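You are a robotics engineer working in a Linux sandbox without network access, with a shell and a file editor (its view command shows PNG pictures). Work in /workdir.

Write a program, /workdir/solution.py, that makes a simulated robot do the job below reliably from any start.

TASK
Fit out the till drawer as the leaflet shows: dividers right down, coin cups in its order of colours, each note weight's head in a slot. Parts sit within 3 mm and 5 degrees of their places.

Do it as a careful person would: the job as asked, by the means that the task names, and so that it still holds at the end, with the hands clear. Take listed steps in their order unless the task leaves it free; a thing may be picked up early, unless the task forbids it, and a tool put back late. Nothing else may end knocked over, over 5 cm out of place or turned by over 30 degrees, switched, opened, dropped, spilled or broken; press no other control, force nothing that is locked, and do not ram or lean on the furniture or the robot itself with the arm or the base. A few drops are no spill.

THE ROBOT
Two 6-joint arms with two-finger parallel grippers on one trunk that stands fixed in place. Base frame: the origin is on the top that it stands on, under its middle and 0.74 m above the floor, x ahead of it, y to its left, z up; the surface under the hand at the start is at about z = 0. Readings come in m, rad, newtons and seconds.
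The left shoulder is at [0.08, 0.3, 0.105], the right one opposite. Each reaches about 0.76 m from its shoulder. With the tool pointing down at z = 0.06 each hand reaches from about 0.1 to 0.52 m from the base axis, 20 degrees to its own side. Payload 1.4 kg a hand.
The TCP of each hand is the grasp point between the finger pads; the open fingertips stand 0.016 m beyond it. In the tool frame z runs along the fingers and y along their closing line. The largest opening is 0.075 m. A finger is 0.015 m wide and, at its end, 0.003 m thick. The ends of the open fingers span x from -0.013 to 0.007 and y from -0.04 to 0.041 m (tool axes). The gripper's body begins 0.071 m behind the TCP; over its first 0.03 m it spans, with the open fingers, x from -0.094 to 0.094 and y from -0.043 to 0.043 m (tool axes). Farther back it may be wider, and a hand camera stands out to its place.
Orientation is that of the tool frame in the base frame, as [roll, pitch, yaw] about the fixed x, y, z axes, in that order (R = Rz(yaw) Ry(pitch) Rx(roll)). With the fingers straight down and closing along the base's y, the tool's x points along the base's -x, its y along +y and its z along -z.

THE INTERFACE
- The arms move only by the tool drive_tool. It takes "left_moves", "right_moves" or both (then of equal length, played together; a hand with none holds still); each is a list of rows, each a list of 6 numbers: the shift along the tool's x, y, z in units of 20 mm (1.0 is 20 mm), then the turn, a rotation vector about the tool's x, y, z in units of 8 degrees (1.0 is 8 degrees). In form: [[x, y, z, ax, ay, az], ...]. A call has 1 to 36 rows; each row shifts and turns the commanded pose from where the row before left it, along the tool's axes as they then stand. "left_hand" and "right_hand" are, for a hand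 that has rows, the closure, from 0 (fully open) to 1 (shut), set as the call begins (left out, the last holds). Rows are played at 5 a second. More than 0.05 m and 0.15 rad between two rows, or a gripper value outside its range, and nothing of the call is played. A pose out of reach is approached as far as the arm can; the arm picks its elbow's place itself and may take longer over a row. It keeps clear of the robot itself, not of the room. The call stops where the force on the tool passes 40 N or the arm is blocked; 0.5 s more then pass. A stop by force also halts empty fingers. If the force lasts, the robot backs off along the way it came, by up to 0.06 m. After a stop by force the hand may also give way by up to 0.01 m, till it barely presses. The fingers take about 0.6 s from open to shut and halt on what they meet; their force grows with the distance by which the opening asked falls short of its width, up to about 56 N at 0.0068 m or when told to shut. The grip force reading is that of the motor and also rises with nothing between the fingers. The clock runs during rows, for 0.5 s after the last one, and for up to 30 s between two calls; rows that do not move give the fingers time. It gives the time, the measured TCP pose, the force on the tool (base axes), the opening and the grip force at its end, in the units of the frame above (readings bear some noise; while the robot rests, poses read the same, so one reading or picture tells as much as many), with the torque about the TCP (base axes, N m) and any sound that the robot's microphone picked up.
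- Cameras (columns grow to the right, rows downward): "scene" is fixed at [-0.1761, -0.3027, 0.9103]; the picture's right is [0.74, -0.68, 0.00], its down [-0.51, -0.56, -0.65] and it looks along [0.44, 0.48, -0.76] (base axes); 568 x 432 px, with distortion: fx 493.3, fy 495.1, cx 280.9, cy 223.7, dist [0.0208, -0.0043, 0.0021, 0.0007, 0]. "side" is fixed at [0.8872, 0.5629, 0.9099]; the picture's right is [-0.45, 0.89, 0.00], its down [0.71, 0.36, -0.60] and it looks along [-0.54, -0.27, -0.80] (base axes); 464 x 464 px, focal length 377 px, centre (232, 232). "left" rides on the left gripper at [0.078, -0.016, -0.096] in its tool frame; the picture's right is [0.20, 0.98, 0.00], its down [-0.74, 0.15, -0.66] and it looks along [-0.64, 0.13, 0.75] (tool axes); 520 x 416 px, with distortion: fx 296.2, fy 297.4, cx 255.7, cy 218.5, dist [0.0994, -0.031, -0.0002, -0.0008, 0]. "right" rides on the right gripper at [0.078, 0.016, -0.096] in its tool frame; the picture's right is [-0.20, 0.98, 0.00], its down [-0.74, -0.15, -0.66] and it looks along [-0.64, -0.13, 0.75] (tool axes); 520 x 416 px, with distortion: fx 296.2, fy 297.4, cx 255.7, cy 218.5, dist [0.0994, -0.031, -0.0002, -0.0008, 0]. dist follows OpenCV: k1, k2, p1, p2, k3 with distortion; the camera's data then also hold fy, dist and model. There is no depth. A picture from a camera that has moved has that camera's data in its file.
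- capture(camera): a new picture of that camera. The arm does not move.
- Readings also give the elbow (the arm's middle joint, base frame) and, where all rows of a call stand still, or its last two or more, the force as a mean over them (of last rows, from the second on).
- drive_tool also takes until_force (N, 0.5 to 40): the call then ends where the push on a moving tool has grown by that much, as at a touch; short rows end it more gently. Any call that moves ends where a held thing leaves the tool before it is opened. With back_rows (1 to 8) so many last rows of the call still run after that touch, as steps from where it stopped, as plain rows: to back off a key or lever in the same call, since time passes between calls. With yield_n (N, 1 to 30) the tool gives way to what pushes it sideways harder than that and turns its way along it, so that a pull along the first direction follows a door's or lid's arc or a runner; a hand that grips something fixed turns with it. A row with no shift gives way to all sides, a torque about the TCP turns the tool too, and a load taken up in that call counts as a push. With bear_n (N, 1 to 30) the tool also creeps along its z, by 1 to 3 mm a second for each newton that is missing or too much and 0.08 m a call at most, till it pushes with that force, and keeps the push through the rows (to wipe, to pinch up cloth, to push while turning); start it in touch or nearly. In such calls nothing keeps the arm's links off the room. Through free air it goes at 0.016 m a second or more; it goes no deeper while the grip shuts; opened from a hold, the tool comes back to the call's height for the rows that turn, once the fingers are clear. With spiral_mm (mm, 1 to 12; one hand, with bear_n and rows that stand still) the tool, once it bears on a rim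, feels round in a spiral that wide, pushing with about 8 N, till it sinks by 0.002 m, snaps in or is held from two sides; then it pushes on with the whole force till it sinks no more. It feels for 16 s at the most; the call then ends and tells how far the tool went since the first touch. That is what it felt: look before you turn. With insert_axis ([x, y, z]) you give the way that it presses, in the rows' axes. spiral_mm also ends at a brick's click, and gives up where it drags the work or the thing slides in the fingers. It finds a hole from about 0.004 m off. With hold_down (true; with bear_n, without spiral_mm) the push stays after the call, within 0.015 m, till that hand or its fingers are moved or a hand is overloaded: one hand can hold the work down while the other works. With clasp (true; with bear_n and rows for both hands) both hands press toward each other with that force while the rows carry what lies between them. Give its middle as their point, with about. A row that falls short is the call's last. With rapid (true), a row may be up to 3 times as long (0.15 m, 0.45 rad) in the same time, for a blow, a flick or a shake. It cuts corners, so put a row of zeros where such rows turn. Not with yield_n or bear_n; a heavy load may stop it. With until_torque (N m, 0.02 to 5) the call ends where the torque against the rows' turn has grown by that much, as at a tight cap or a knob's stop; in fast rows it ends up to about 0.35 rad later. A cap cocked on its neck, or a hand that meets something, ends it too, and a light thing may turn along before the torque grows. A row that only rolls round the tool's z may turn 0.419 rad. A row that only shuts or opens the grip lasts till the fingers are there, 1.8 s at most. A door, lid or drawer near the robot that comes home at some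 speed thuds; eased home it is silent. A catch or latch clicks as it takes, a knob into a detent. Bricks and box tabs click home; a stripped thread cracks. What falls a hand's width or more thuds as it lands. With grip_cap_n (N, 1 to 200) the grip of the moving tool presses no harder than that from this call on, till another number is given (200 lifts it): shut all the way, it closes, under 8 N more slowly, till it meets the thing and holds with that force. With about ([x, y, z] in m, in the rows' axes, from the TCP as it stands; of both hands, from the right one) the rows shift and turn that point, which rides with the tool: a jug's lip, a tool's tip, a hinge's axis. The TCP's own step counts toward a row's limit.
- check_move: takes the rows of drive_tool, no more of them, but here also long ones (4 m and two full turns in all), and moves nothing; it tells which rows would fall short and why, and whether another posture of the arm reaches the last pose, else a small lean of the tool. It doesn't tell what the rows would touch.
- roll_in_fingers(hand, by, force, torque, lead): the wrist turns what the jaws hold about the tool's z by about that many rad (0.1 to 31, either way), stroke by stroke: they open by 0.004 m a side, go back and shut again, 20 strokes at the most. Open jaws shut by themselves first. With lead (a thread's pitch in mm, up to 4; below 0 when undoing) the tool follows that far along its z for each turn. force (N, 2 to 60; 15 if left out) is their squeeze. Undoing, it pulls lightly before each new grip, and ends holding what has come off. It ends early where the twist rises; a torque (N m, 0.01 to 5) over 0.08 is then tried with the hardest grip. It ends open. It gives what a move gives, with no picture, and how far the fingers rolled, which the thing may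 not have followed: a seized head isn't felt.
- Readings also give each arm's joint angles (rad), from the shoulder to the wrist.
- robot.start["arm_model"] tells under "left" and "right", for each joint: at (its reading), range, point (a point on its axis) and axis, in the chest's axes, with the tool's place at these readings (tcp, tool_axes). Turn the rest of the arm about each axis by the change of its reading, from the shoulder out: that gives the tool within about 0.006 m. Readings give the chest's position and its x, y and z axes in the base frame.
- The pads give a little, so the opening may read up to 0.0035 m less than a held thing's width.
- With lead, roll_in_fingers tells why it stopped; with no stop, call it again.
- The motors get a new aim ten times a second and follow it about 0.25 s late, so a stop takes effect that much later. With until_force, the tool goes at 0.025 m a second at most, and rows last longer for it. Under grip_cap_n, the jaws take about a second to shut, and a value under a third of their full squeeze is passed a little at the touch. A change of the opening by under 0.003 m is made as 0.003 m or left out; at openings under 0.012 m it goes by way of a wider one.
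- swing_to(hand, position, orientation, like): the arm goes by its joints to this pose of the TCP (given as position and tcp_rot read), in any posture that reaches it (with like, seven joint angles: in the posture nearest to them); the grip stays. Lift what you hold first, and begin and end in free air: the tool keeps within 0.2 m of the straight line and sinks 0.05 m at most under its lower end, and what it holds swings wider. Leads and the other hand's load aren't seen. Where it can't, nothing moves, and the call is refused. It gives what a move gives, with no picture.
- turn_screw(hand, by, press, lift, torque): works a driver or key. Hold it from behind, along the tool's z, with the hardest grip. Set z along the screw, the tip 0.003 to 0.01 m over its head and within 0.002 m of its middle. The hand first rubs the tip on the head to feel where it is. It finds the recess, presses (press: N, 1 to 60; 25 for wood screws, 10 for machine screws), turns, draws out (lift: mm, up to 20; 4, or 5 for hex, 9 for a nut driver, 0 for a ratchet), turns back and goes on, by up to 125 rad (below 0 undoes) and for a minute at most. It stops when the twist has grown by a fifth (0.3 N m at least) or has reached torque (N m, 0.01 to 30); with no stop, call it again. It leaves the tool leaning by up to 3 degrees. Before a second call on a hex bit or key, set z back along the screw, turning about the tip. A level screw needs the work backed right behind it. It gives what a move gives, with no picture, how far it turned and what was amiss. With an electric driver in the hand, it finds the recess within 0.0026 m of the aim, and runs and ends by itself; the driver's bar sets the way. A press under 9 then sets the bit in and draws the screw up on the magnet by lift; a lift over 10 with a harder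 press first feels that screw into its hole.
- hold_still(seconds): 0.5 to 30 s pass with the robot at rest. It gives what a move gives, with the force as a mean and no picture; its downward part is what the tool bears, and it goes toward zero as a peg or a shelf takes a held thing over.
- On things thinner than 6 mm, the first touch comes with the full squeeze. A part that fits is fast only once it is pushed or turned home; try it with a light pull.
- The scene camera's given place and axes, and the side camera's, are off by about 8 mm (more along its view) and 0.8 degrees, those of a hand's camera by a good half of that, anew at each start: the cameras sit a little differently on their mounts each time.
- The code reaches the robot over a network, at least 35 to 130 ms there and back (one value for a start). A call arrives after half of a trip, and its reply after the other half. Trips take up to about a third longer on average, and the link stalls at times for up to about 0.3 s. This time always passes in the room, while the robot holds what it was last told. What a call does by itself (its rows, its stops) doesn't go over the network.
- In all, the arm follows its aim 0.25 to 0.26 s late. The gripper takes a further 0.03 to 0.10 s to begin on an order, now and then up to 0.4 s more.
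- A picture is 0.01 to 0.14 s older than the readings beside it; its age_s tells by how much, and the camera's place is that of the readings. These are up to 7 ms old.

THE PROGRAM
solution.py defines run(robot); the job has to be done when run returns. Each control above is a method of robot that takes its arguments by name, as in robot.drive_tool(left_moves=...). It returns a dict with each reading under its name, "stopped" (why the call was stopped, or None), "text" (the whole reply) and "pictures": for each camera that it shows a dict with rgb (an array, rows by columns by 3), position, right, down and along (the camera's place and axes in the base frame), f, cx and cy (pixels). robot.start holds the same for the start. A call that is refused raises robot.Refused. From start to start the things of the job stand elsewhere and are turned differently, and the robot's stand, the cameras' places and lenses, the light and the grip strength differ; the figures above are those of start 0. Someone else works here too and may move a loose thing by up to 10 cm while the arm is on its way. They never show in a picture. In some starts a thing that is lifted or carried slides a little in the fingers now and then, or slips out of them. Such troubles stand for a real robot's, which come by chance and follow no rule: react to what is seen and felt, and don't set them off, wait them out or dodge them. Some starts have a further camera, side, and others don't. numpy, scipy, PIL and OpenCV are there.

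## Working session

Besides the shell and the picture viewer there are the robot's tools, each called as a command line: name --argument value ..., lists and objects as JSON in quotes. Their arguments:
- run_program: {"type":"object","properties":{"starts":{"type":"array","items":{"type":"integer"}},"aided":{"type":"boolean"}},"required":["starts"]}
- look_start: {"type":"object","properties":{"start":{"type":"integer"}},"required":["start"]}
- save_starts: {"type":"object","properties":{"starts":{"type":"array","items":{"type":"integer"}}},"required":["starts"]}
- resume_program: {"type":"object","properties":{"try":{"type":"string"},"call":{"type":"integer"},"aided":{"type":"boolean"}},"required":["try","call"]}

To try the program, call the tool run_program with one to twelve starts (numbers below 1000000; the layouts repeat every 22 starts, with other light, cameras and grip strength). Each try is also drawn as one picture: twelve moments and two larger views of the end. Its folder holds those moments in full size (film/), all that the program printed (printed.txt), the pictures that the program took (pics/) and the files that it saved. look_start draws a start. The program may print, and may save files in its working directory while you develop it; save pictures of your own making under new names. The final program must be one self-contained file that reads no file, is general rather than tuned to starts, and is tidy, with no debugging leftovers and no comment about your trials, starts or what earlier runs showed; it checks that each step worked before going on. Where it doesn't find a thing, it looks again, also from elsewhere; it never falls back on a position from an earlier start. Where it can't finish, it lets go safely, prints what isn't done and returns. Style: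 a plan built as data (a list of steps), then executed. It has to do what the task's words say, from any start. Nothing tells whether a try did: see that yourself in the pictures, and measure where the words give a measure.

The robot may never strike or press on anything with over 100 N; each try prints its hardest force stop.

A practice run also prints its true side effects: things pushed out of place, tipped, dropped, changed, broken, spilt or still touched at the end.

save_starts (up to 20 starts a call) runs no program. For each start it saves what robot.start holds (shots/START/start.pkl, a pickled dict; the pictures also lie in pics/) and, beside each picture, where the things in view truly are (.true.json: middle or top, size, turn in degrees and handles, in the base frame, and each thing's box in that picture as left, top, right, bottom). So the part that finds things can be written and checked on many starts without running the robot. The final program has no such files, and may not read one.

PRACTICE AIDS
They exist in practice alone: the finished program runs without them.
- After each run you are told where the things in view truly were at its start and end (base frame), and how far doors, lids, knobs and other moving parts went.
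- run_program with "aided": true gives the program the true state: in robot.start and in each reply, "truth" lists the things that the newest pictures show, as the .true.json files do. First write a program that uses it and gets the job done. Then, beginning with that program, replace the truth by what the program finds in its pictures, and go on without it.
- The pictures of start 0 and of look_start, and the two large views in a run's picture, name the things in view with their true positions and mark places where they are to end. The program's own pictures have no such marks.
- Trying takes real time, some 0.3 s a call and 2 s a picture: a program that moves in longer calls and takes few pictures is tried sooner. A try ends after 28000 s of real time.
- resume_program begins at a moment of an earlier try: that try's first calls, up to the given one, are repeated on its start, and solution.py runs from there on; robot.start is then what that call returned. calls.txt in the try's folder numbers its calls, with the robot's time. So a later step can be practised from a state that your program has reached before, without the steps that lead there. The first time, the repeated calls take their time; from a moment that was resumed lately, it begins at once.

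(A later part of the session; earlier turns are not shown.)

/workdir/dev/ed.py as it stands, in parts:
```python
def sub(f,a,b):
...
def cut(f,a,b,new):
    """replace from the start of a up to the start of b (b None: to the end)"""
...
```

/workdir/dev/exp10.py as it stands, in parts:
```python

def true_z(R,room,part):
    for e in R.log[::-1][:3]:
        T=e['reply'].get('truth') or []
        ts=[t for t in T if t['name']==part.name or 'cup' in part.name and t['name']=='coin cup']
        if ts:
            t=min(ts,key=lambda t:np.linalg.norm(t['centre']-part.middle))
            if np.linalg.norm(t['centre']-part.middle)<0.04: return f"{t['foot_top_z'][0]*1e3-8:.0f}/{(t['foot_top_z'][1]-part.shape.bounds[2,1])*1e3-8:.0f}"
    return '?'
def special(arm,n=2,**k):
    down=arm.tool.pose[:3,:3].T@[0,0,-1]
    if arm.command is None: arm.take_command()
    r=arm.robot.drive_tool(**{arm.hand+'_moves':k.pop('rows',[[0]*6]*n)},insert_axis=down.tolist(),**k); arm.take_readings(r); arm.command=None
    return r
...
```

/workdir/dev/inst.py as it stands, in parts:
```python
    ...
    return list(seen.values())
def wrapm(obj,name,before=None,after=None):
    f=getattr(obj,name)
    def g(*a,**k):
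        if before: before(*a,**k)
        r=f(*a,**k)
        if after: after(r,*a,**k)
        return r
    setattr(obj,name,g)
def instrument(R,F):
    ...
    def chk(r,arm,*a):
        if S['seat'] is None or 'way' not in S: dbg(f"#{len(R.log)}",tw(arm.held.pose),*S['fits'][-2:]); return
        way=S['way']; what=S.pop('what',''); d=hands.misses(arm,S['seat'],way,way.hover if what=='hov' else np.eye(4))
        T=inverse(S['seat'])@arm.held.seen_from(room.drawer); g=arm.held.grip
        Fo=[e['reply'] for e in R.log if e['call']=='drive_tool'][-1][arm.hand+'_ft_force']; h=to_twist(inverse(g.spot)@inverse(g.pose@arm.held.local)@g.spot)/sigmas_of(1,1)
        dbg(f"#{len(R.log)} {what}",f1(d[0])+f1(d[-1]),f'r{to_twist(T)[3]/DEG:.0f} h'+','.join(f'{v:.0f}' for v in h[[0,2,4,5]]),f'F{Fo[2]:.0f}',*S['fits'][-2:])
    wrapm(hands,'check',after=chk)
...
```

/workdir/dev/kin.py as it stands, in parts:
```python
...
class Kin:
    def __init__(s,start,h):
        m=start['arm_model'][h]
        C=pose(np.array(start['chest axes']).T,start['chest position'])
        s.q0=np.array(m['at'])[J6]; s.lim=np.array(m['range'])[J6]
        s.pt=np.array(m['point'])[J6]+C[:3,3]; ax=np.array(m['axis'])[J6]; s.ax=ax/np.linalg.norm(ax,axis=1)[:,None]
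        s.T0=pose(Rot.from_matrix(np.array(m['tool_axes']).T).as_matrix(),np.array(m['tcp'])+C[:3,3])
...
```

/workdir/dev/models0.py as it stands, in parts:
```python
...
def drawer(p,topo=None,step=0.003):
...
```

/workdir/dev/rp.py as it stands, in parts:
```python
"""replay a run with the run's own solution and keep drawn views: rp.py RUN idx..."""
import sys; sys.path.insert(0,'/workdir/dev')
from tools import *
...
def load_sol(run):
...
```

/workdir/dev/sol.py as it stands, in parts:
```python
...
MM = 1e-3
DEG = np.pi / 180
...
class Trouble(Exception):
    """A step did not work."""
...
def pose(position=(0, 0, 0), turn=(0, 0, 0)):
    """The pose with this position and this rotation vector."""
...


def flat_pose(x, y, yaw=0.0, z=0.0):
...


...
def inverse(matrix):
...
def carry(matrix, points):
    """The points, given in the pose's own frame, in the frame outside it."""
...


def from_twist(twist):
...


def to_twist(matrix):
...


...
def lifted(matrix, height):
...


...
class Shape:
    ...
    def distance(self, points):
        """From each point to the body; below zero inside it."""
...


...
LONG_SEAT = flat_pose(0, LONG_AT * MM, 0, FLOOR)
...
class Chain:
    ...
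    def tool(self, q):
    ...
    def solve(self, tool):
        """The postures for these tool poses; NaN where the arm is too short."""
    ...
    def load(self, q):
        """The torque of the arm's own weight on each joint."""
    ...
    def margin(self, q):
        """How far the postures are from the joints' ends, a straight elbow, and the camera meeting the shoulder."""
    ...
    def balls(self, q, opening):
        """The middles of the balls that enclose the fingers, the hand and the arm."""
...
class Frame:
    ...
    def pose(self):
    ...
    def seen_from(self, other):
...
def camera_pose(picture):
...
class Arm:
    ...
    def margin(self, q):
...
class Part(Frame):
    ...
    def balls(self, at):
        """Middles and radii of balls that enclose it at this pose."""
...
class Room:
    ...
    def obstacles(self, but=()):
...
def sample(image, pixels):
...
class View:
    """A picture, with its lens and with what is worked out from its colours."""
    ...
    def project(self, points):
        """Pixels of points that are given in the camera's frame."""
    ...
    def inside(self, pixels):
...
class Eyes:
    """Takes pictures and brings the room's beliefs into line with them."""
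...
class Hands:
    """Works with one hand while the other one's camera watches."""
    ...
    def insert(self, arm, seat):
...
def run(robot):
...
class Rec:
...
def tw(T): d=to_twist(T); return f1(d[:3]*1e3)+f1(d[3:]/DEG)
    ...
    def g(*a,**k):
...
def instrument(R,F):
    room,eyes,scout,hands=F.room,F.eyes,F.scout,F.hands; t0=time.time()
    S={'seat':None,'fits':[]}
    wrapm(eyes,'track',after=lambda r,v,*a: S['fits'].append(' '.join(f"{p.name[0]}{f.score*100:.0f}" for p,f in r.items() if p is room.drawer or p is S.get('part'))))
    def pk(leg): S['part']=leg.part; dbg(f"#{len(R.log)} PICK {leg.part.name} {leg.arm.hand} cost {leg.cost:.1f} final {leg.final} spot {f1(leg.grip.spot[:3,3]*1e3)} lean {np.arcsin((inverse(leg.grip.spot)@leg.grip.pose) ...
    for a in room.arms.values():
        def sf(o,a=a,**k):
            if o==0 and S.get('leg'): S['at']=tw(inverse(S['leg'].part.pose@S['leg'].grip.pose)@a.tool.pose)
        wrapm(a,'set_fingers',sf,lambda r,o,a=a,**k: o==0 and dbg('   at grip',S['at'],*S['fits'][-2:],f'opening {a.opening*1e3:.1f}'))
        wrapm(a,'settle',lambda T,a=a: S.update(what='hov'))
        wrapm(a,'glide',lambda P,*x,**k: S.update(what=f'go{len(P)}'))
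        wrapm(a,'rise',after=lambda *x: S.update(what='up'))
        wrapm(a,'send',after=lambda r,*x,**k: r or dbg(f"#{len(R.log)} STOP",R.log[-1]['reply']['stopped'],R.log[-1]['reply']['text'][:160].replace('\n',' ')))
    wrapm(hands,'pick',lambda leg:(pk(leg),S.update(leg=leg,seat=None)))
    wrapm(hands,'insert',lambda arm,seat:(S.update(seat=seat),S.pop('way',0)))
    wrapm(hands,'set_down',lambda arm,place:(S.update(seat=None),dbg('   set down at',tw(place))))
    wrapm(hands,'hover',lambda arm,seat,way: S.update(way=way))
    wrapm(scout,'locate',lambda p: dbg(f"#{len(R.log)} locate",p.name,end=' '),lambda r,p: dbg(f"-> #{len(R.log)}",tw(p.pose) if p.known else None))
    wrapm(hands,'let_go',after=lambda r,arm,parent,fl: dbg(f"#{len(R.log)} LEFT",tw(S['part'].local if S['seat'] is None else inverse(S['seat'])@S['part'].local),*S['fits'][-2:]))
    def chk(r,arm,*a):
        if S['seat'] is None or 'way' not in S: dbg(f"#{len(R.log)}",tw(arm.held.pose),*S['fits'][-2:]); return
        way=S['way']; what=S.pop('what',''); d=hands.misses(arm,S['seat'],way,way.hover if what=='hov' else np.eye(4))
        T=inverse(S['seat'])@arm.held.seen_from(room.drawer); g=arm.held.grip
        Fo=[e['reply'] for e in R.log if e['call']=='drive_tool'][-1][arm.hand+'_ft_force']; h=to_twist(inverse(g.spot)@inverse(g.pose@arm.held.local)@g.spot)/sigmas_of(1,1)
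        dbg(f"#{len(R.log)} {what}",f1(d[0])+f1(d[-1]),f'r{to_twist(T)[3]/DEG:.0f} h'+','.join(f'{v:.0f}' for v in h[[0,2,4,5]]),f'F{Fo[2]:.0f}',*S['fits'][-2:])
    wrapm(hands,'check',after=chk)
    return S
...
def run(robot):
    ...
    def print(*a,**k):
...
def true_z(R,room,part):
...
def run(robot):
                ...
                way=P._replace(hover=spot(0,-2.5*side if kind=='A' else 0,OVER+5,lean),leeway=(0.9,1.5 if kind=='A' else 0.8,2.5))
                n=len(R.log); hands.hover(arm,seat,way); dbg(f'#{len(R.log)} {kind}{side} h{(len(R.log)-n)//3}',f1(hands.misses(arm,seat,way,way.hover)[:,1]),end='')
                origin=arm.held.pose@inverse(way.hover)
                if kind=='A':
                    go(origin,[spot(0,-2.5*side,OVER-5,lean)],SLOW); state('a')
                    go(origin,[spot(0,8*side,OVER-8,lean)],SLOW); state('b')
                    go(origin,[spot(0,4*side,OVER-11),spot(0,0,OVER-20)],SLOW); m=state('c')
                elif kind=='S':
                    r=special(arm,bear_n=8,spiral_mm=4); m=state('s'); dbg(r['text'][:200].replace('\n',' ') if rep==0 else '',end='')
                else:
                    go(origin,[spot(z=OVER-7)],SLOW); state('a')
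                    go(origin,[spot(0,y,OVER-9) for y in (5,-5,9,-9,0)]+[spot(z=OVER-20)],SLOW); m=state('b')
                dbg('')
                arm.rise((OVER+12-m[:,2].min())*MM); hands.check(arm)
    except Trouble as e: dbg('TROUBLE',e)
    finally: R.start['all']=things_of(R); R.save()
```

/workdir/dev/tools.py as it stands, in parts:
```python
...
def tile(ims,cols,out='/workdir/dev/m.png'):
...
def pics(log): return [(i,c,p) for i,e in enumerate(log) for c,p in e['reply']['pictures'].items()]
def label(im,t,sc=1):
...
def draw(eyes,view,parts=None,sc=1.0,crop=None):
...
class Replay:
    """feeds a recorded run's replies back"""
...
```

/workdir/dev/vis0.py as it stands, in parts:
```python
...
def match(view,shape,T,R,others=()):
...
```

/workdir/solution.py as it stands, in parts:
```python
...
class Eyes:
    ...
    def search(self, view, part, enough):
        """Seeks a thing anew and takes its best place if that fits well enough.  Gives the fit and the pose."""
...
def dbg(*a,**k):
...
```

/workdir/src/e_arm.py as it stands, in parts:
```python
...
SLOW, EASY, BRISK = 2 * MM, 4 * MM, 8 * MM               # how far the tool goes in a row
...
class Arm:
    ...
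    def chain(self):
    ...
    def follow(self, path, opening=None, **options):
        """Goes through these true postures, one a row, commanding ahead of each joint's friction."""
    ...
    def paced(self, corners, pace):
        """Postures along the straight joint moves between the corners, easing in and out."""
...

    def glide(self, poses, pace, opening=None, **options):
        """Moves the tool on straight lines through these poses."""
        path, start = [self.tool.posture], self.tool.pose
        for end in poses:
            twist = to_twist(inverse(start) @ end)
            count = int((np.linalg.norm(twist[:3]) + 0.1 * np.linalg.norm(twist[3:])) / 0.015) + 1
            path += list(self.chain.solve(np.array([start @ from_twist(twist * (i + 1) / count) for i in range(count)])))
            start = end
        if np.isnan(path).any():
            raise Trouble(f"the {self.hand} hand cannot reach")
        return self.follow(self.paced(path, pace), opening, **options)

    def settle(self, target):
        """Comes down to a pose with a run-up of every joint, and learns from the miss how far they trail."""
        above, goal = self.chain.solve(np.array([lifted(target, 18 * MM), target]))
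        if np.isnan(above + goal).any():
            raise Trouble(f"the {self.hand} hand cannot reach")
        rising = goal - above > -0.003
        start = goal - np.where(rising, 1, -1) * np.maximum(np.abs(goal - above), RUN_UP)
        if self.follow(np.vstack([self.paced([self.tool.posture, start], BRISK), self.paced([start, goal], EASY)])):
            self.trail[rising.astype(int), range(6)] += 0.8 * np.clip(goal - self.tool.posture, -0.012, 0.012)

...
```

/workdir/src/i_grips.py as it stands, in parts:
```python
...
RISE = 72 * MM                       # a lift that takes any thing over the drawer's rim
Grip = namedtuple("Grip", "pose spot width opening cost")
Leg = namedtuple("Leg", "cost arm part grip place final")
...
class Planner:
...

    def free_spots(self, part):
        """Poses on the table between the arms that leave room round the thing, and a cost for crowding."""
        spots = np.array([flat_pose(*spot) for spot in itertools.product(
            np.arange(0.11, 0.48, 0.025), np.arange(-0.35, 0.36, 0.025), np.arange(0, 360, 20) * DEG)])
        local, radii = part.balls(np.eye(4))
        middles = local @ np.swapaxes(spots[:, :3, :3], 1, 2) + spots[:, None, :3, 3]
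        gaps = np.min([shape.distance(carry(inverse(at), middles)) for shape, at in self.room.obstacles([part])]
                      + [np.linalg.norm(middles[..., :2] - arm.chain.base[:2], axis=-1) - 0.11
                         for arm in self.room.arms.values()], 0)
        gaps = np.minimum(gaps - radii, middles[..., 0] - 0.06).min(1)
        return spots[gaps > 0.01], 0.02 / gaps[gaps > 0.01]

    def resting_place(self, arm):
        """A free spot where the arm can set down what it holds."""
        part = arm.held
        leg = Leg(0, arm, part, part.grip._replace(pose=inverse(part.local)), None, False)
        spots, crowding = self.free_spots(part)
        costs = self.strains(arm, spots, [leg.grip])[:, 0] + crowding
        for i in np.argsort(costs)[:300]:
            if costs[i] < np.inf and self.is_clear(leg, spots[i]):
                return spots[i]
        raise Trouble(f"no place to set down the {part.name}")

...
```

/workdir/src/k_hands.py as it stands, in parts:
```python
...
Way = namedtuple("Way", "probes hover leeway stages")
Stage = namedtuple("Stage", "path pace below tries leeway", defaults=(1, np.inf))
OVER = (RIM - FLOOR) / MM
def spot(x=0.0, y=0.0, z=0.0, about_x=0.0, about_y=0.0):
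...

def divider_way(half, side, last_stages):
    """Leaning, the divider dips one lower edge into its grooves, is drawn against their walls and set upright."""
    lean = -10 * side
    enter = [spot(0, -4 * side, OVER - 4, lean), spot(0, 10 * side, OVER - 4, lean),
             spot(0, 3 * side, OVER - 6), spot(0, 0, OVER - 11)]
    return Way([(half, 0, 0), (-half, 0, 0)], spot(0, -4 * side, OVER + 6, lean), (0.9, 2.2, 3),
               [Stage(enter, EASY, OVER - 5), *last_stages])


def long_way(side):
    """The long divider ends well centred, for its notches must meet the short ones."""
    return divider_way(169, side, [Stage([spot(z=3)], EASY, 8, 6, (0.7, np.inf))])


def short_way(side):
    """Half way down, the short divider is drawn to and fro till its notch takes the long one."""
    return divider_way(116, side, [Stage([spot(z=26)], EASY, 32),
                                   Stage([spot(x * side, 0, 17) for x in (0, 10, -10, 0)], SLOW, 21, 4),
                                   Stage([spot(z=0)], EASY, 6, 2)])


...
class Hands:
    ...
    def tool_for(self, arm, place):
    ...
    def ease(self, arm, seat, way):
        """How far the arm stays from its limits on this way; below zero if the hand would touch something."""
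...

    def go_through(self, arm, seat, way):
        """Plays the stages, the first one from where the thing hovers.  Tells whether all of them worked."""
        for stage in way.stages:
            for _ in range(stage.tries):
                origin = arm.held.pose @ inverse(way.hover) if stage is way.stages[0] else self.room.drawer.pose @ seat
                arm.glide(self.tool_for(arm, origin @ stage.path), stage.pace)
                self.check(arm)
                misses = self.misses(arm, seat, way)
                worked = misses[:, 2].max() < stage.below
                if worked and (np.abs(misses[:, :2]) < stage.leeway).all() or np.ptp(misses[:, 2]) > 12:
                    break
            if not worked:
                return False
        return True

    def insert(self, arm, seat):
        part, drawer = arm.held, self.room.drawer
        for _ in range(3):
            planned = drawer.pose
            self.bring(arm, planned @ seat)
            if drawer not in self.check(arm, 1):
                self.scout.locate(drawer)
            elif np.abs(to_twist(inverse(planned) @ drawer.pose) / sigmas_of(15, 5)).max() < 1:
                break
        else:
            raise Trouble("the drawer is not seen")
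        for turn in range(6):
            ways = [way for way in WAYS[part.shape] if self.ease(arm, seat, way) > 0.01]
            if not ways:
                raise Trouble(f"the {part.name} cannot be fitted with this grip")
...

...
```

```bash
cd /workdir && cat runs/022_start0/dbg.txt runs/022_start10/dbg.txt
```

```text
left -0.022 [311.9 308.0 7.9][-0.1 -0.1 84.8]
#63 A1 h3 [0.5 0.0] a x1 y-1.9,-2.4 z51,51 T51/52 F7; b x-1 y-0.2,-1.0 z46,48 T47/48 F0; c x-1 y-0.6,-0.1 z35,33 T34/35 F2;
#85 A-1 h3 [0.1 -0.3] a x-0 y2.8,2.9 z52,51 T51/52 F7; b x-0 y-0.4,2.7 z51,51 T51/52 F3; c x-1 y0.8,2.9 z14,52 T15/52 F4;
#101 S1 h1 [0.3 0.4] s x1 y0.2,-0.6 z-1,-1 T0/0 F9;time: 227.7 left_position: [0.3054, 0.2794, 0.0408] left_tcp_rot: [-3.061, 0.649, -1.557] left_ft_force: [3.6, 6.4, 9.4] left_mean force: [0.11, 1.4, 7.64] left_ft_torque: [-1.34, 0.53, -0.39] left_op
#114 P1 h2 [0.0 -0.3] a x-1 y0.1,-0.2 z44,44 T44/44 F2; b x-0 y-0.5,-0.6 z32,32 T32/32 F1;
#130 A1 h2 [1.5 0.7] a x-0 y-0.5,-1.1 z47,46 T46/47 F1; b x0 y-1.3,-1.4 z47,46 T46/47 F2; c x-0 y-0.6,0.1 z31,33 T32/33 F1;
#149 A-1 h2 [1.0 1.2] a x-1 y2.9,3.8 z52,52 T51/52 F7; b x-0 y-0.4,3.7 z51,52 T51/52 F4; c x1 y6.1,-1.7 z10,53 T10/52 F4;
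#177 S1 h5 [-3.6 9.2] s x12 y-15.7,5.2 z53,28 T29/53 F2;
#199 P1 h5 [-2.9 11.3] a x1 y-3.2,10.8 z52,51 T52/52 F8; b x2 y-11.5,11.6 z51,49 T52/52 F17;
#224 A1 h5 [-10.2 34.3] a x-1 y-12.8,32.2 z52,52 T52/52 F8; b x-1 y-12.8,33.1 z52,53 T52/52 F2; c x-5 y-11.6,24.1 z31,52 T30/53 F4;
#251 A-1 h5 [-36.2 -12.2] a x-12 y-30.9,-6.7 z36,54 T36/53 F3; b x-12 y-47.1,-26.4 z35,58 T36/57 F-2; c x-12 y-39.1,-4.9 z17,53 T17/53 F10;
#279 S1 h5 [-26.4 24.6] s x-12 y-21.2,28.3 z-1,54 T0/55 F2;
#301 P1 h5 [-19.3 30.6] a x-6 y-16.2,30.8 z42,55 T43/55 F15; b x-5 y-10.4,31.0 z39,55 T40/55 F21;
left 0.022 [330.4 297.6 8.3][-0.0 -0.1 -7.2]
#61 A1 h2 [1.0 -0.4] a x1 y-1.6,-3.2 z51,51 T51/52 F7; b x1 y-1.6,-2.9 z51,51 T51/52 F7; c x3 y-0.6,1.9 z28,35 T27/39 F2;
#86 A-1 h4 [0.2 -0.2] a x3 y2.7,1.8 z53,50 T52/54 F3; b x3 y1.5,-4.0 z54,46 T51/52 F6; c x14 y-1.6,1.1 z53,28 T31/53 F4;
#105 S1 h2 [0.6 0.6] s x4 y-0.1,2.3 z0,-5 T0/0 F11;time: 261.2 left_position: [0.3521, 0.293, 0.0454] left_tcp_rot: [3.115, 0.421, 2.988] left_ft_force: [-3.4, 0.5, 11.2] left_mean force: [-3.4, 0.54, 8.16] left_ft_torque: [-0.04, -0.02, -0.06] left_o
#118 P1 h2 [0.3 -0.2] a x-1 y0.2,-0.8 z46,50 T46/52 F4; b x-2 y-1.2,-0.3 z25,48 T23/52 F3;
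#137 A1 h3 [0.4 0.4] a x1 y-1.9,-2.2 z51,50 T51/52 F8; b x0 y-1.2,1.1 z47,47 T46/49 F3; c x6 y0.1,1.0 z33,32 T33/35 F2;
#156 A-1 h2 [0.0 0.9] a x-0 y0.5,1.4 z50,48 T50/51 F4; b x-0 y1.1,0.9 z47,49 T47/51 F4; c x-1 y-0.6,1.9 z33,30 T33/34 F2;
#175 S1 h2 [0.2 -0.2] s x-5 y0.0,-1.7 z-0,52 T0/52 F10;
#188 P1 h2 [0.7 0.3] a x-0 y0.3,0.4 z42,45 T43/46 F2; b x-1 y-0.1,1.4 z30,32 T30/33 F1;
#204 A1 h2 [0.0 0.4] a x1 y-2.5,-2.3 z52,51 T51/52 F6; b x0 y-1.7,1.5 z48,47 T46/49 F3; c x-0 y0.5,0.7 z31,33 T31/34 F2;
#223 A-1 h2 [-0.1 -0.1] a x2 y1.1,1.3 z50,49 T49/50 F4; b x1 y1.8,0.1 z46,49 T47/47 F3; c x0 y0.2,0.2 z33,32 T32/33 F1;
#242 S1 h2 [0.8 0.2] s x-2 y-0.1,0.8 z1,-0 T0/0 F2;
#255 P1 h2 [-0.4 0.2] a x2 y0.7,0.5 z50,46 T46/51 F2; b x3 y0.1,0.6 z50,17 T16/51 F5;
```

```bash
cd /workdir && cat > dev/t.py <<'E'
import sys; sys.path.insert(0,'/workdir/dev')
from rp import *
sol=load_sol('022_start0'); R=Replay('022_start0',200); os.chdir('/tmp'); ims=[]
for i,e in enumerate(R.log):
    if 'spiral_mm' in e['args']: t=e['reply']['text']; print(i,t[t.index('chest axes'):][60:400].replace('\n',' '))
np.set_printoptions(precision=1,suppress=True)
ck=sol.Hands.check; fits=[]
def check(self,arm,*a):
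    r=ck(self,arm,*a)
    if R.i>150:
        T=sol.inverse(sol.LONG_SEAT@sol.HALF_TURN)@arm.held.seen_from(self.room.drawer); g=arm.held.grip
        print(R.i,sol.tw(T),'hand',sol.tw(sol.inverse(g.spot)@sol.inverse(g.pose@arm.held.local)@g.spot),sol.true_z(RR[0],self.room,arm.held),*fits[-2:],'m%.2f'%arm.margin(arm.tool.posture),(arm.trail.mean(0)*1e3).round().astype(int))
    return r
sol.Hands.check=check; RR=[]
rec=sol.Rec
def Rec(r): RR.append(rec(r)); RR[0].save=lambda:0; return RR[0]
sol.Rec=Rec
tr=sol.Eyes.track
def track(self,view,*a):
    r=tr(self,view,*a); fits.append(' '.join(f'{f.score*100:.0f}' for f in r.values()))
    if R.i-1 in (156,157,175,176): ims.append(label(draw(self,view,sc=1.1),R.i-1))
    return r
sol.Eyes.track=track
try: sol.run(R)
except End: pass
tile(ims,2)
E
python dev/t.py
```

```text
101 0.0, 1.0]]
177 0]]
279 0]] stopped in row 2 (left hand): it sank and bears again, or is held from two sides; the commanded pose is now the measured one
152 [-0.5 3.3 52.0][9.8 -0.1 -0.2] hand [3.8 -0.1 -2.8][-0.1 -8.8 -0.1] 51/52 69 73 62 60 m0.07 [ 2 -4 -5  7  4  1]
155 [-0.3 1.7 51.6][11.4 0.1 -0.7] hand [3.7 -0.1 -2.6][-0.1 -9.1 -0.1] 51/52 69 72 62 61 m0.06 [ 2 -4 -5  7  4  1]
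159 [2.7 2.2 31.3][-0.1 7.4 1.3] hand [1.5 -0.1 -3.0][-0.2 -15.9 0.4] 10/52 68 69 17 59 m0.11 [ 2 -4 -5  7  4  1]
162 [-1.9 -0.7 82.3][0.1 7.4 -0.0] hand [2.9 -0.1 -2.9][-0.2 -16.9 0.1] 61/104 64 78 76 63 m0.05 [ 2 -4 -5  7  4  1]
165 [-1.8 3.2 57.2][2.9 -0.1 -2.6] hand [3.5 -0.0 -3.1][-0.1 -16.8 0.1] 57/58 68 76 69 68 m0.01 [ 0 -6 -3  6  5  5]
168 [0.1 3.8 55.9][2.6 0.1 -2.0] hand [3.7 -0.0 -3.2][-0.1 -16.7 0.0] 55/57 68 77 69 67 m0.01 [ 1 -6 -3  7  6 10]
171 [-0.2 2.5 57.4][2.0 -0.0 -2.2] hand [4.0 -0.0 -3.2][-0.1 -16.7 0.0] 57/58 68 75 70 66 m0.01 [ 1 -5 -4  9  5 15]
174 [-0.7 2.5 57.5][2.4 0.2 -1.8] hand [4.1 -0.0 -3.1][-0.0 -16.8 -0.0] 57/58 68 74 70 66 m0.01 [ 1 -6 -1  7  7 20]
177 [-0.2 2.8 57.1][2.3 -0.2 -2.2] hand [3.8 -0.0 -3.2][-0.0 -16.7 -0.0] 57/57 68 75 70 69 m0.01 [ 0 -8 -1  5  6 25]
180 [12.8 -5.3 40.6][2.8 -4.3 -3.4] hand [3.8 -0.0 -3.5][-0.0 -17.1 -0.1] 29/53 68 76 64 65 m0.01 [ 0 -8 -1  5  6 25]
184 [12.5 -6.7 74.5][2.5 -4.0 -3.5] hand [3.8 -0.0 -3.1][-0.0 -17.4 -0.1] 63/86 67 74 75 66 m0.01 [ 0 -8 -1  5  6 25]
187 [1.4 6.4 59.0][2.8 -0.2 -2.3] hand [3.8 -0.0 -3.2][-0.0 -17.3 -0.1] 59/59 68 77 72 69 m0.01 [ 1 -3 -2  2  6 29]
190 [-0.1 2.9 56.8][2.3 0.0 -2.3] hand [4.0 -0.0 -3.3][-0.0 -17.2 -0.1] 56/58 68 74 71 67 m0.01 [ 0 -2 -4  4  6 34]
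193 [0.5 2.9 57.2][2.4 0.1 -2.1] hand [3.9 -0.0 -3.2][-0.0 -17.3 -0.1] 57/58 69 77 71 69 m0.01 [ 1 -1 -4  4  6 39]
196 [0.2 3.3 56.9][2.9 -0.0 -2.2] hand [4.0 -0.0 -3.3][-0.0 -17.2 -0.1] 56/57 69 75 71 69 m0.01 [ 2 -3 -2  3  6 44]
199 [0.4 4.2 56.1][2.8 -0.2 -2.4] hand [4.2 -0.0 -3.3][-0.0 -17.2 -0.1] 56/56 68 75 71 69 m0.01 [ 2 -3 -4  4  6 49]
```

```bash
cd /workdir && cat > dev/t.py <<'E'
import sys; sys.path.insert(0,'/workdir/dev')
from tools import *
import sol
ims=[]
for run in ['011_start47','011_start53','011_start64','022_start10']:
    st,log=load(run); H=np.zeros((330,520,3)); W=np.zeros((330,520,1))
    X,Y=np.meshgrid(np.linspace(1.15,-0.5,330),np.linspace(1.3,-1.3,520),indexing='ij'); P=np.stack([X,Y,0*X],-1)
    ps=[p for i,c,p in pics(log)][:14]+[p for c,p in st['pictures'].items() if c in('scene','side')]; S=[]
    for p in ps:
        v=sol.View(p,None); L=sol.carry(sol.inverse(sol.camera_pose(p)),P); px=v.project(L); ok=v.inside(px)&(L[...,2]>0.05)
        c=sol.sample(v.image,px); ok&=c.mean(2)>0.17; c[~ok]=np.nan; S.append(c)
    im=(np.nan_to_num(np.nanmedian(S,0))[...,::-1]*255).astype(np.uint8).copy()
    for x in np.arange(-0.4,1.11,0.2):
        for y in np.arange(-1.2,1.21,0.2): cv2.circle(im,(int((1.3-y)*200),int((1.15-x)*200)),3 if abs(x)+abs(y)<1e-6 else 1,(0,0,255),-1)
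    ims.append(im)
tile(ims,2)
E
python dev/t.py 2>/dev/null
```

```text
(no output)
```

View /workdir/dev/m.png

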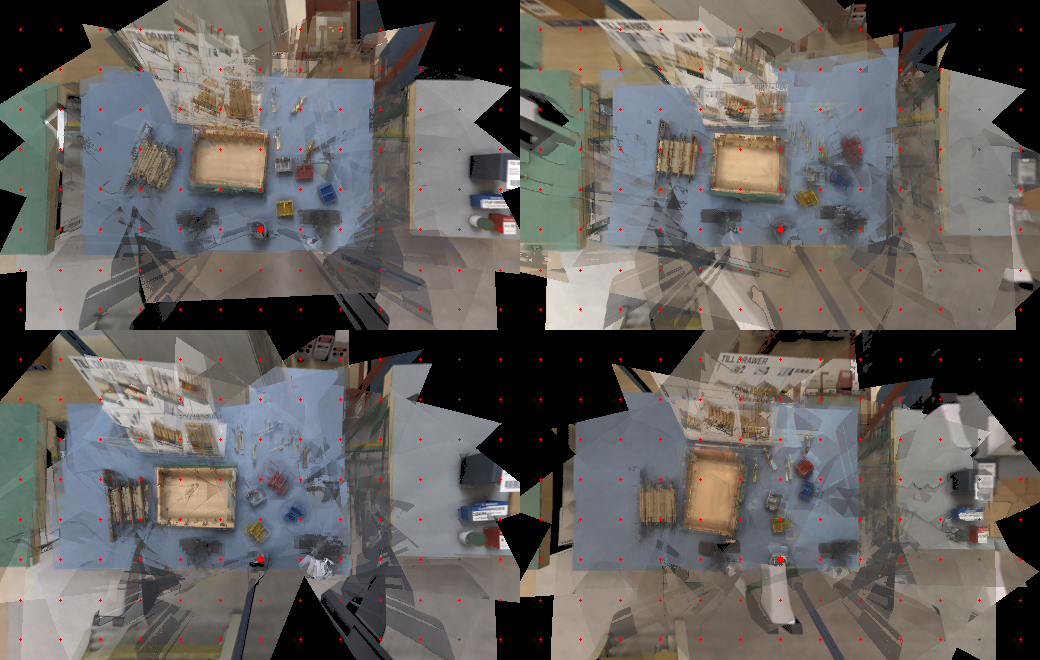

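```bash
cd /workdir && cat > /tmp/e.py <<'E'
import sys; sys.path.insert(0,'/workdir/dev')
from ed import *
cut('src/k_hands.py','def divider_way(','def long_way','''def divider_way(half, side, last_stages):
    """Leaning, the divider dips one lower edge into its grooves, is drawn against their walls and set upright.

    It goes only a little way in before the next look, for one end left on the rim twists it in the fingers.
    """
    lean = -9 * side
    touch = spot(0, -2.5 * side, OVER - 4.5, lean)
    enter = [spot(0, 18 * side, OVER - 10, lean), spot(0, 4 * side, OVER - 12), spot(z=OVER - 13)]
    return Way([(half, 0, 0), (-half, 0, 0)], lifted(touch, 9.5 * MM), (0.9, 1.5, 2.5),
               [Stage([touch, *enter], SLOW, OVER - 6), *last_stages])


''')
sub('src/k_hands.py','for x in (0, 10, -10, 0)], SLOW, 21, 4)','for x in (0, 16, -16, 0)], SLOW, 21, 4)')
cut('src/k_hands.py','    def go_through(','    def insert(','''    def go_through(self, arm, seat, way):
        """Plays the stages.  Tells whether all of them worked."""
        for stage in way.stages:
            for _ in range(stage.tries):
                arm.glide(self.tool_for(arm, self.room.drawer.pose @ seat @ stage.path), stage.pace)
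                self.check(arm)
                misses = self.misses(arm, seat, way)
                worked = misses[:, 2].max() < stage.below
                if worked and (np.abs(misses[:, :2]) < stage.leeway).all() or np.ptp(misses[:, 2]) > 12:
                    break
            if not worked:
                return False
        return True

''')
sub('src/k_hands.py','for turn in range(6):','for turn in range(8):')
sub('src/k_hands.py','if self.ease(arm, seat, way) > 0.01]','if self.ease(arm, seat, way) > 0.02]')
cut('src/e_arm.py','    def glide(','    def settle(','''    def glide(self, poses, pace, opening=None, **options):
        """Moves the tool on straight lines through these poses, easing off at each of them."""
        path, start, posture = [], self.tool.pose, self.tool.posture
        for end in poses:
            twist = to_twist(inverse(start) @ end)
            count = int((np.linalg.norm(twist[:3]) + 0.1 * np.linalg.norm(twist[3:])) / 0.015) + 1
            line = self.chain.solve(np.array([start @ from_twist(twist * (i + 1) / count) for i in range(count)]))
            if np.isnan(line).any():
                raise Trouble(f"the {self.hand} hand cannot reach")
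            path += list(self.paced([posture, *line], pace))
            start, posture = end, line[-1]
        return self.follow(path, opening, **options)

''')
cut('src/i_grips.py','    def free_spots(','    def resting_place','''    def free_spots(self, part):
        """Poses on the table that leave room round the thing, and a cost for crowding."""
        middle = self.room.drawer.pose[1, 3]
        spots = np.array([flat_pose(x, middle + y, yaw) for x, y, yaw in itertools.product(
            np.arange(0.08, 0.5, 0.025), np.arange(-TABLE_HALF, TABLE_HALF, 0.025), np.arange(0, 360, 20) * DEG)])
        local, radii = part.balls(np.eye(4))
        middles = local @ np.swapaxes(spots[:, :3, :3], 1, 2) + spots[:, None, :3, 3]
        gaps = np.min([middles[..., 0] - 0.03, TABLE_HALF - np.abs(middles[..., 1] - middle)]
                      + [np.linalg.norm(middles[..., :2] - arm.chain.base[:2], axis=-1) - 0.11
                         for arm in self.room.arms.values()], (0, 2)) - radii[0]
        for shape, at in self.room.obstacles([part]):
            near = (gaps > 0.01) & (np.linalg.norm(spots[:, :3, 3] - carry(at, shape.middle), axis=1)
                                    < shape.radius + part.shape.radius + 0.1)
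            gaps[near] = np.minimum(gaps[near], shape.distance(carry(inverse(at), middles[near])).min(1) - radii[0])
        return spots[gaps > 0.01], 0.02 / np.minimum(gaps[gaps > 0.01], 0.1)

''')
sub('src/i_grips.py','Grip = namedtuple','TABLE_HALF = 0.64                    # the table reaches at least this far to each side of the drawer\nGrip = namedtuple')
sub('dev/inst.py',"f'F{Fo[2]:.0f}',","f'F{Fo[2]:.0f}','T'+true_z(R,room,arm.held),")
E
python /tmp/e.py; python - <<'E'
s=open('/workdir/dev/exp10.py').read(); i=s.index('def true_z'); j=s.index('def special')
t=open('/workdir/dev/inst.py').read().replace('def wrapm(',s[i:j]+'def wrapm(',1); open('/workdir/dev/inst.py','w').write(t)
E
./build.sh dev/rec.py dev/inst.py; export OMP_NUM_THREADS=1 OPENBLAS_NUM_THREADS=1; (timeout 500 python dev/sim.py 2 2>&1 | tail -3) & (timeout 500 python dev/sim.py 20 2>&1 | tail -3); wait
```

```text
2 incomplete truth
the long divider: no free way for the left arm; trying again
The drawer is fitted out.
20 picks 18 hits 0 calls 568 sim 1205s real 178s
```

run_program --starts '[0,10]' --aided true

```text
start 0: the program ran to its end; ended at 1611 s after 666 calls; force stops 0; side effects: none; picture: runs/023_start0/film.png
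truly, at the start (base frame, m): till drawer middle [0.343, 0.311, 0.033], turned -95.0 degrees; long divider middle [0.321, 0.736, 0.029], turned 9.0 degrees; short divider middle [0.329, 0.687, 0.029], turned 9.0 degrees; short divider middle [0.336, 0.637, 0.029], turned 9.0 degrees; short divider middle [0.344, 0.588, 0.029], turned 9.0 degrees; coin cup middle [0.337, -0.126, 0.019], turned 120.0 degrees; coin cup middle [0.177, -0.001, 0.019], turned -17.0 degrees; coin cup middle [0.186, -0.118, 0.019], turned -144.0 degrees; coin cup middle [0.311, 0.048, 0.019], turned 8.0 degrees; note weight middle [0.556, 0.067, 0.021], turned -103.0 degrees; note weight middle [0.462, 0.019, 0.021], turned -89.0 degrees; note weight middle [0.551, -0.062, 0.021], turned 110.0 degrees; note weight middle [0.498, -0.171, 0.021], turned -53.0 degrees; till drawer leaflet middle [0.685, 0.342, 0.133], turned -90.0 degrees; divider rack middle [0.332, 0.662, 0.009], turned -81.0 degrees
truly, at the end (base frame, m): till drawer middle [0.343, 0.311, 0.033], turned -95.0 degrees; long divider middle [0.313, 0.314, 0.031], turned 85.0 degrees; short divider middle [0.363, 0.394, 0.031], turned -5.0 degrees; short divider middle [0.348, 0.226, 0.031], turned -5.0 degrees; short divider middle [0.356, 0.31, 0.031], turned -5.0 degrees; coin cup middle [0.288, 0.444, 0.027], turned -95.0 degrees; coin cup middle [0.28, 0.36, 0.027], turned 85.0 degrees; coin cup middle [0.273, 0.275, 0.027], turned -95.0 degrees; coin cup middle [0.265, 0.192, 0.027], turned 85.0 degrees; note weight middle [0.43, 0.345, 0.029], turned -94.0 degrees; note weight middle [0.423, 0.262, 0.029], turned -96.0 degrees; note weight middle [0.439, 0.43, 0.029], turned -96.0 degrees; note weight middle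 [0.415, 0.178, 0.029], turned -96.0 degrees; divider rack middle [0.332, 0.662, 0.009], turned -81.0 degrees
the note weights: the note weight cannot be fitted with this grip; trying again
The drawer is fitted out.

start 10: the program ran to its end; ended at 1711 s after 697 calls; force stops 0; side effects: none; picture: runs/023_start10/film.png
truly, at the start (base frame, m): till drawer middle [0.332, 0.326, 0.033], turned -7.0 degrees; long divider middle [0.27, 0.685, 0.029], turned 1.0 degrees; short divider middle [0.271, 0.635, 0.029], turned 1.0 degrees; short divider middle [0.271, 0.585, 0.029], turned 1.0 degrees; short divider middle [0.272, 0.535, 0.029], turned 1.0 degrees; coin cup middle [0.463, -0.12, 0.019], turned -133.0 degrees; coin cup middle [0.18, 0.003, 0.019], turned -83.0 degrees; coin cup middle [0.351, -0.135, 0.019], turned 161.0 degrees; coin cup middle [0.295, 0.033, 0.019], turned -16.0 degrees; note weight middle [0.493, 0.062, 0.021], turned -59.0 degrees; note weight middle [0.437, 0.13, 0.021], turned -91.0 degrees; note weight middle [0.454, -0.034, 0.021], turned -83.0 degrees; note weight middle [0.598, -0.128, 0.021], turned 74.0 degrees; till drawer leaflet middle [0.669, 0.253, 0.133], turned -94.0 degrees; divider rack middle [0.271, 0.61, 0.009], turned -89.0 degrees
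truly, at the end (base frame, m): till drawer middle [0.332, 0.326, 0.033], turned -7.0 degrees; long divider middle [0.328, 0.297, 0.031], turned -7.0 degrees; short divider middle [0.417, 0.33, 0.031], turned 83.0 degrees; short divider middle [0.25, 0.349, 0.031], turned 84.0 degrees; short divider middle [0.333, 0.339, 0.031], turned 83.0 degrees; coin cup middle [0.2, 0.276, 0.027], turned -6.0 degrees; coin cup middle [0.283, 0.266, 0.027], turned 173.0 degrees; coin cup middle [0.367, 0.257, 0.027], turned 173.0 degrees; coin cup middle [0.449, 0.246, 0.027], turned -7.0 degrees; note weight middle [0.382, 0.405, 0.029], turned -8.0 degrees; note weight middle [0.3, 0.415, 0.029], turned -7.0 degrees; note weight middle [0.467, 0.396, 0.029], turned -7.0 degrees; note weight middle [0.598, -0.128, 0.021], turned 74.0 degrees; divider rack middle [0.271, 0.611, 0.009], turned -89.0 degrees
the coin cups: the white cup is not where it was; trying again
the note weights: the note weight cannot be fitted with this grip; trying again
the note weights: the note weight is not where it was; trying again
the note weights: the note weight is not where it was; trying again
the note weights: the note weight is not where it was; trying again
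the note weights: the note weight is not where it was; trying again
the note weights: the note weight is not where it was; trying again
the note weights: the note weight is not where it was; trying again
the note weights: the note weight is not where it was; trying again
the note weights: the note weight is not where it was; trying again
the note weights: the note weight is not where it was; trying again
the note weights: the note weight is not where it was; trying again
the note weights: the note weight is not where it was; trying again
the note weights: the note weight is not where it was; trying again
the note weights: the note weight is not where it was; trying again
the note weights: the note weight is not where it was; trying again
the note weights: the note weight is not where it was; trying again
the note weights: the note weight is not where it was; trying again
the note weights: the note weight is not where it was; trying again
the note weights: the note weight is not where it was; trying again
the note weights: the note weight is not where it was; trying again
the note weights: the note weight is not where it was; trying again
the note weights: the note weight is not where it was; trying again
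the note weights: the note weight is not where it was; trying again
Not done: the note weights (too many tries failed).
```

View /workdir/runs/023_start0/film.png

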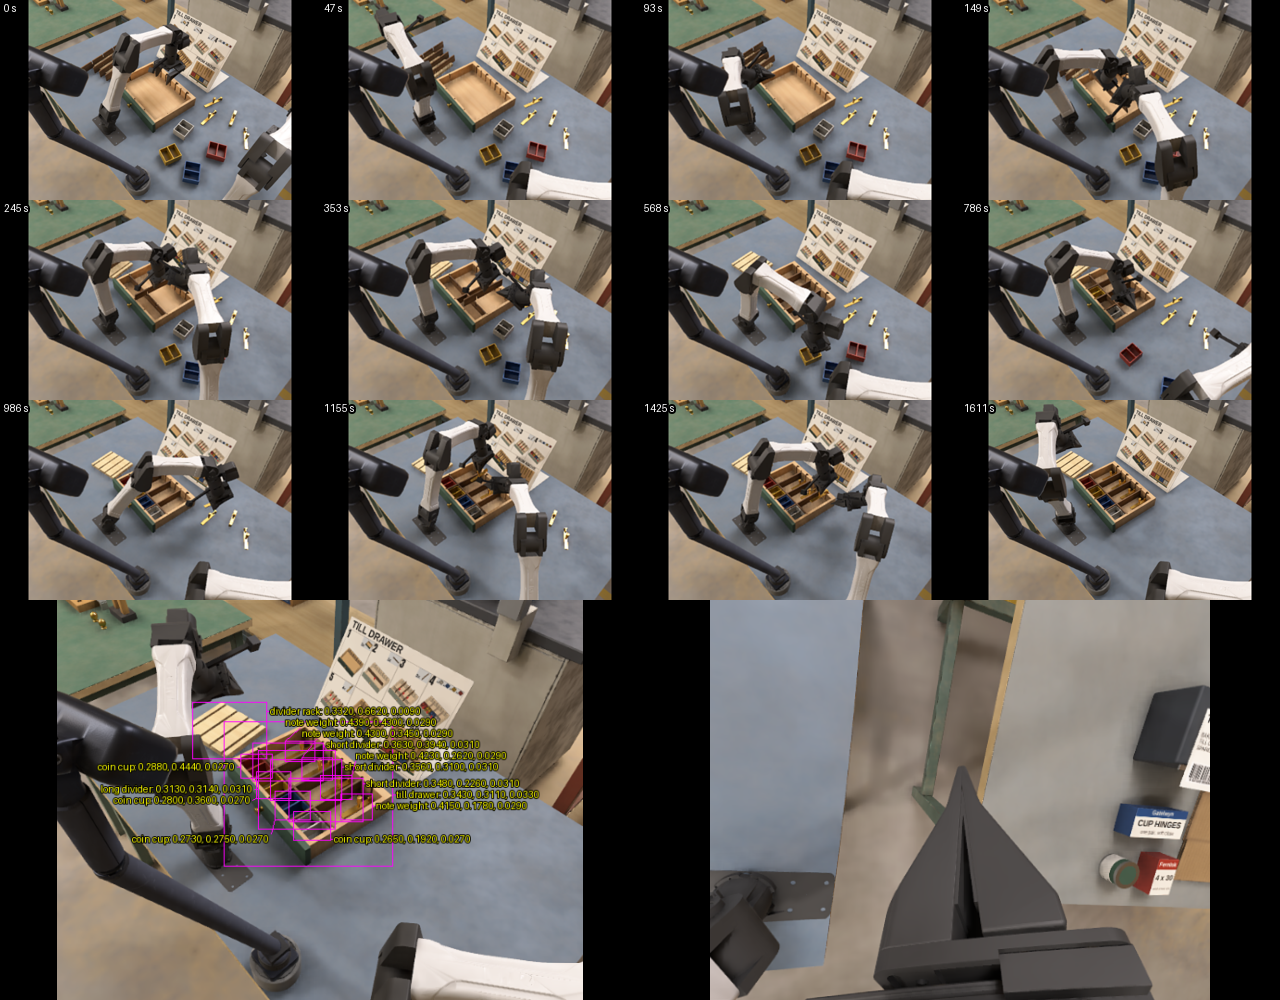

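```bash
cd /workdir && cp solution.py dev/good_023.py; cat > dev/brief.py <<'E'
"""brief.py RUN [v]: one line per pick from dbg.txt"""
import sys,glob,re
for d in sorted(glob.glob(f'/workdir/runs/{sys.argv[1]}*')):
    print('==',d.split('/')[-1]); cur=''
    for l in open(d+'/dbg.txt'):
        l=l.rstrip()
        if 'PICK' in l:
            m=re.match(r'#(\d+) PICK (\S+) (\S+) (\w)\w+ cost (\S+) final (\w)\w+ .* lean (\S+) t=(\d+)',l); print(cur); cur=f'#{m[1]} {m[2]} {m[4]} c{m[5]} l{m[7]} '+('' if m[6]=='T' else 'relay ')
        elif ' hov ' in l: cur+='h'
        elif re.match(r'#\d+ go\d',l): m=re.search(r'T(\S+)',l); cur+=f' g({m[1]})'
        elif ' up ' in l: cur+=' UP '
        elif 'LEFT' in l: cur+=' '+l[l.index('LEFT')+5:]
        elif '>>' in l: cur+=' !'+l[l.index('>>')+3:].split(': ')[-1].replace('; trying again','')
        elif 'STOP' in l: cur+=' STOP'
        elif 'locate' in l: cur+=' L'
    print(cur)
E
python dev/brief.py 023 | cut -c1-260 | awk 'NR<45'
```

```text
== 023_start0
 L L
#42 long l c2.7 l-32 hh g(36/37) g(3/4) [-1.0 -0.5 -0.6][-0.3 -0.2 0.2] d69 l79 d71 l55
#74 short l c0.9 l-16 hhhh g(38/53) UP hhh g(46/46) g(30/32) g(15/18) g(3/6) [1.0 0.1 -1.4][-0.3 -0.3 -0.0] d75 s58 d78 s78
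#135 short l c1.0 l-16 hh g(37/39) g(28/28) g(15/17) g(1/1) [-0.4 0.1 -1.0][-0.0 -0.2 -0.2] d79 s56 d75 s79
#174 short l c1.5 l-24 hhh g(47/52) UP hhh g(39/41) g(29/31) g(20/21) g(2/2) [0.7 0.2 -0.6][-0.2 0.0 0.0] d71 s64 d76 s80 L
#235 yellow l c0.8 l-8 h g(37/37) g(0/1) [0.4 1.4 -0.1][0.3 0.4 0.1] d63 y80 d69 y73 L
#263 white l c0.9 l-8 h g(33/33) g(0/1) [-0.4 -0.4 -0.7][-0.4 -0.8 0.5] d71 w80 d68 w83 L L
#296 red r c4.8 l-8 relay  [180.1 -12.2 0.5][0.6 0.9 179.9] d48 r76 d64 r78
#323 red l c0.8 l-8 hh g(32/32) g(0/1) [0.4 -2.0 0.4][-0.1 -1.1 0.0] d70 r77 d69 r83
#357 blue l c5.6 l-32 hhh g(35/35) g(1/2) [-0.9 0.3 -0.6][0.2 0.2 0.3] d58 b58 d73 b58 L
#396 note l c1.4 l-24 hhh g(39/42) g(0/3) [-0.9 1.2 0.2][-0.4 0.3 -0.9] d68 n41 d82 n29 L
#434 note l c2.1 l-32 hh g(50/52) g(-1/54) UP hhhhh g(41/43) g(2/4) [0.6 0.7 0.1][-0.2 0.5 1.4] d80 n39 d82 n51 L
#492 note r c5.3 l-16 relay  [255.5 -12.1 0.2][-1.2 -0.2 -60.4] d79 n64 d80 n47
#517 note l c0.9 l-16 hhh g(51/58) UP  !the note weight cannot be fitted with this grip [131.0 539.2 -0.2][-0.4 0.4 -1.2] d70 n60 d68 n57
#567 note l c0.9 l-16 hhh g(42/42) g(2/2) [-0.8 1.0 -0.1][-0.1 0.7 -1.0] d90 n63 d79 n52 L
#606 note r c6.1 l-32 relay  [204.5 -13.0 0.7][-1.0 -0.9 140.1] d65 n66 d71 n48
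#631 note l c0.9 l-16 hh g(40/41) g(1/2) [-0.3 1.0 0.1][-0.0 0.0 -0.2] d75 n47 d79 n35 L !The drawer is fitted out.
== 023_start10
 L L
#43 long l c1.6 l-24 hhh g(36/40) g(6/9) [-1.4 0.2 -0.6][-0.2 -0.2 -0.0] d75 l61 d73 l72
#75 long l c1.0 l-16 h g(33/52) UP hh g(34/38) g(4/9) g(3/5) [0.2 0.3 -0.3][-0.3 0.1 0.0] d75 l66 d74 l75
#118 short l c1.1 l-8 hh g(41/43) g(26/30) g(17/22) g(2/6) [-0.0 -0.2 -0.0][-0.2 -0.0 -0.0] d71 s63 d77 s73
#158 short l c1.2 l-8 hh g(39/41) g(26/27) g(18/18) g(0/1) [-0.6 0.3 -0.4][0.2 0.0 -0.0] d70 s71 d81 s75
#198 short l c1.4 l-16 hh g(41/42) g(28/29) g(15/18) g(0/0) [1.9 0.3 -0.3][-0.2 0.2 -0.1] d64 s73 d75 s73 L
#239 yellow l c1.2 l-0 hhh g(33/34) g(1/1) [0.0 -1.7 -1.6][0.0 -0.6 0.2] d69 y71 d66 y70 L
#279 white l c1.7 l-8  !the white cup is not where it was L
#285 white l c1.9 l-16 hhhhh g(44/46) UP h g(28/30) g(0/0) [0.8 0.5 -0.9][-0.4 -0.9 -0.2] d73 w73 d82 w72 L
#335 red r c3.5 l-40 hhhhh g(32/35) g(0/2) [1.6 -0.0 0.3][-0.1 0.2 0.5] d88 r59 d66 r70 L
#374 blue l c4.2 l-32 hhh g(37/38) g(3/3) [1.6 0.4 -1.0][-1.2 -0.3 -0.1] d73 b70 d79 b79 L
#413 note l c0.9 l-16 hhhh g(46/53) g(-1/48) UP  !the note weight cannot be fitted with this grip [183.7 2.6 -1.1][-0.1 0.0 -0.1] d64 n58 d71 n58
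#468 note l c1.0 l-8 hhhhh g(40/43) g(7/9) g(6/9) g(6/9) g(6/8) g(5/7) [4.2 -0.2 0.2][-0.1 -0.5 -1.3] d67 n31 d81 n38 L L
#526 note l c1.5 l-24 hh g(41/43) g(2/3) g(3/4) g(3/4) [-0.5 1.7 -0.5][0.0 -0.2 -1.4] d66 n35 d70 n41 L
#567 note l c1.9 l-32 hhh g(42/42) g(2/3) [0.0 0.7 0.1][0.0 0.0 -0.1] d85 n33 d74 n33 L L
#610 note r c6.7 l-40 relay  !the note weight is not where it was L
#614 note r c6.7 l-40 relay  !the note weight is not where it was L
#618 note r c6.7 l-40 relay  !the note weight is not where it was L
#622 note r c6.7 l-40 relay  !the note weight is not where it was L
#626 note r c6.7 l-40 relay  !the note weight is not where it was L
#630 note r c6.7 l-40 relay  !the note weight is not where it was L
#634 note r c6.7 l-40 relay  !the note weight is not where it was L
#638 note r c6.7 l-40 relay  !the note weight is not where it was L
#642 note r c6.7 l-40 relay  !the note weight is not where it was L
#646 note r c6.7 l-40 relay  !the note weight is not where it was L
```

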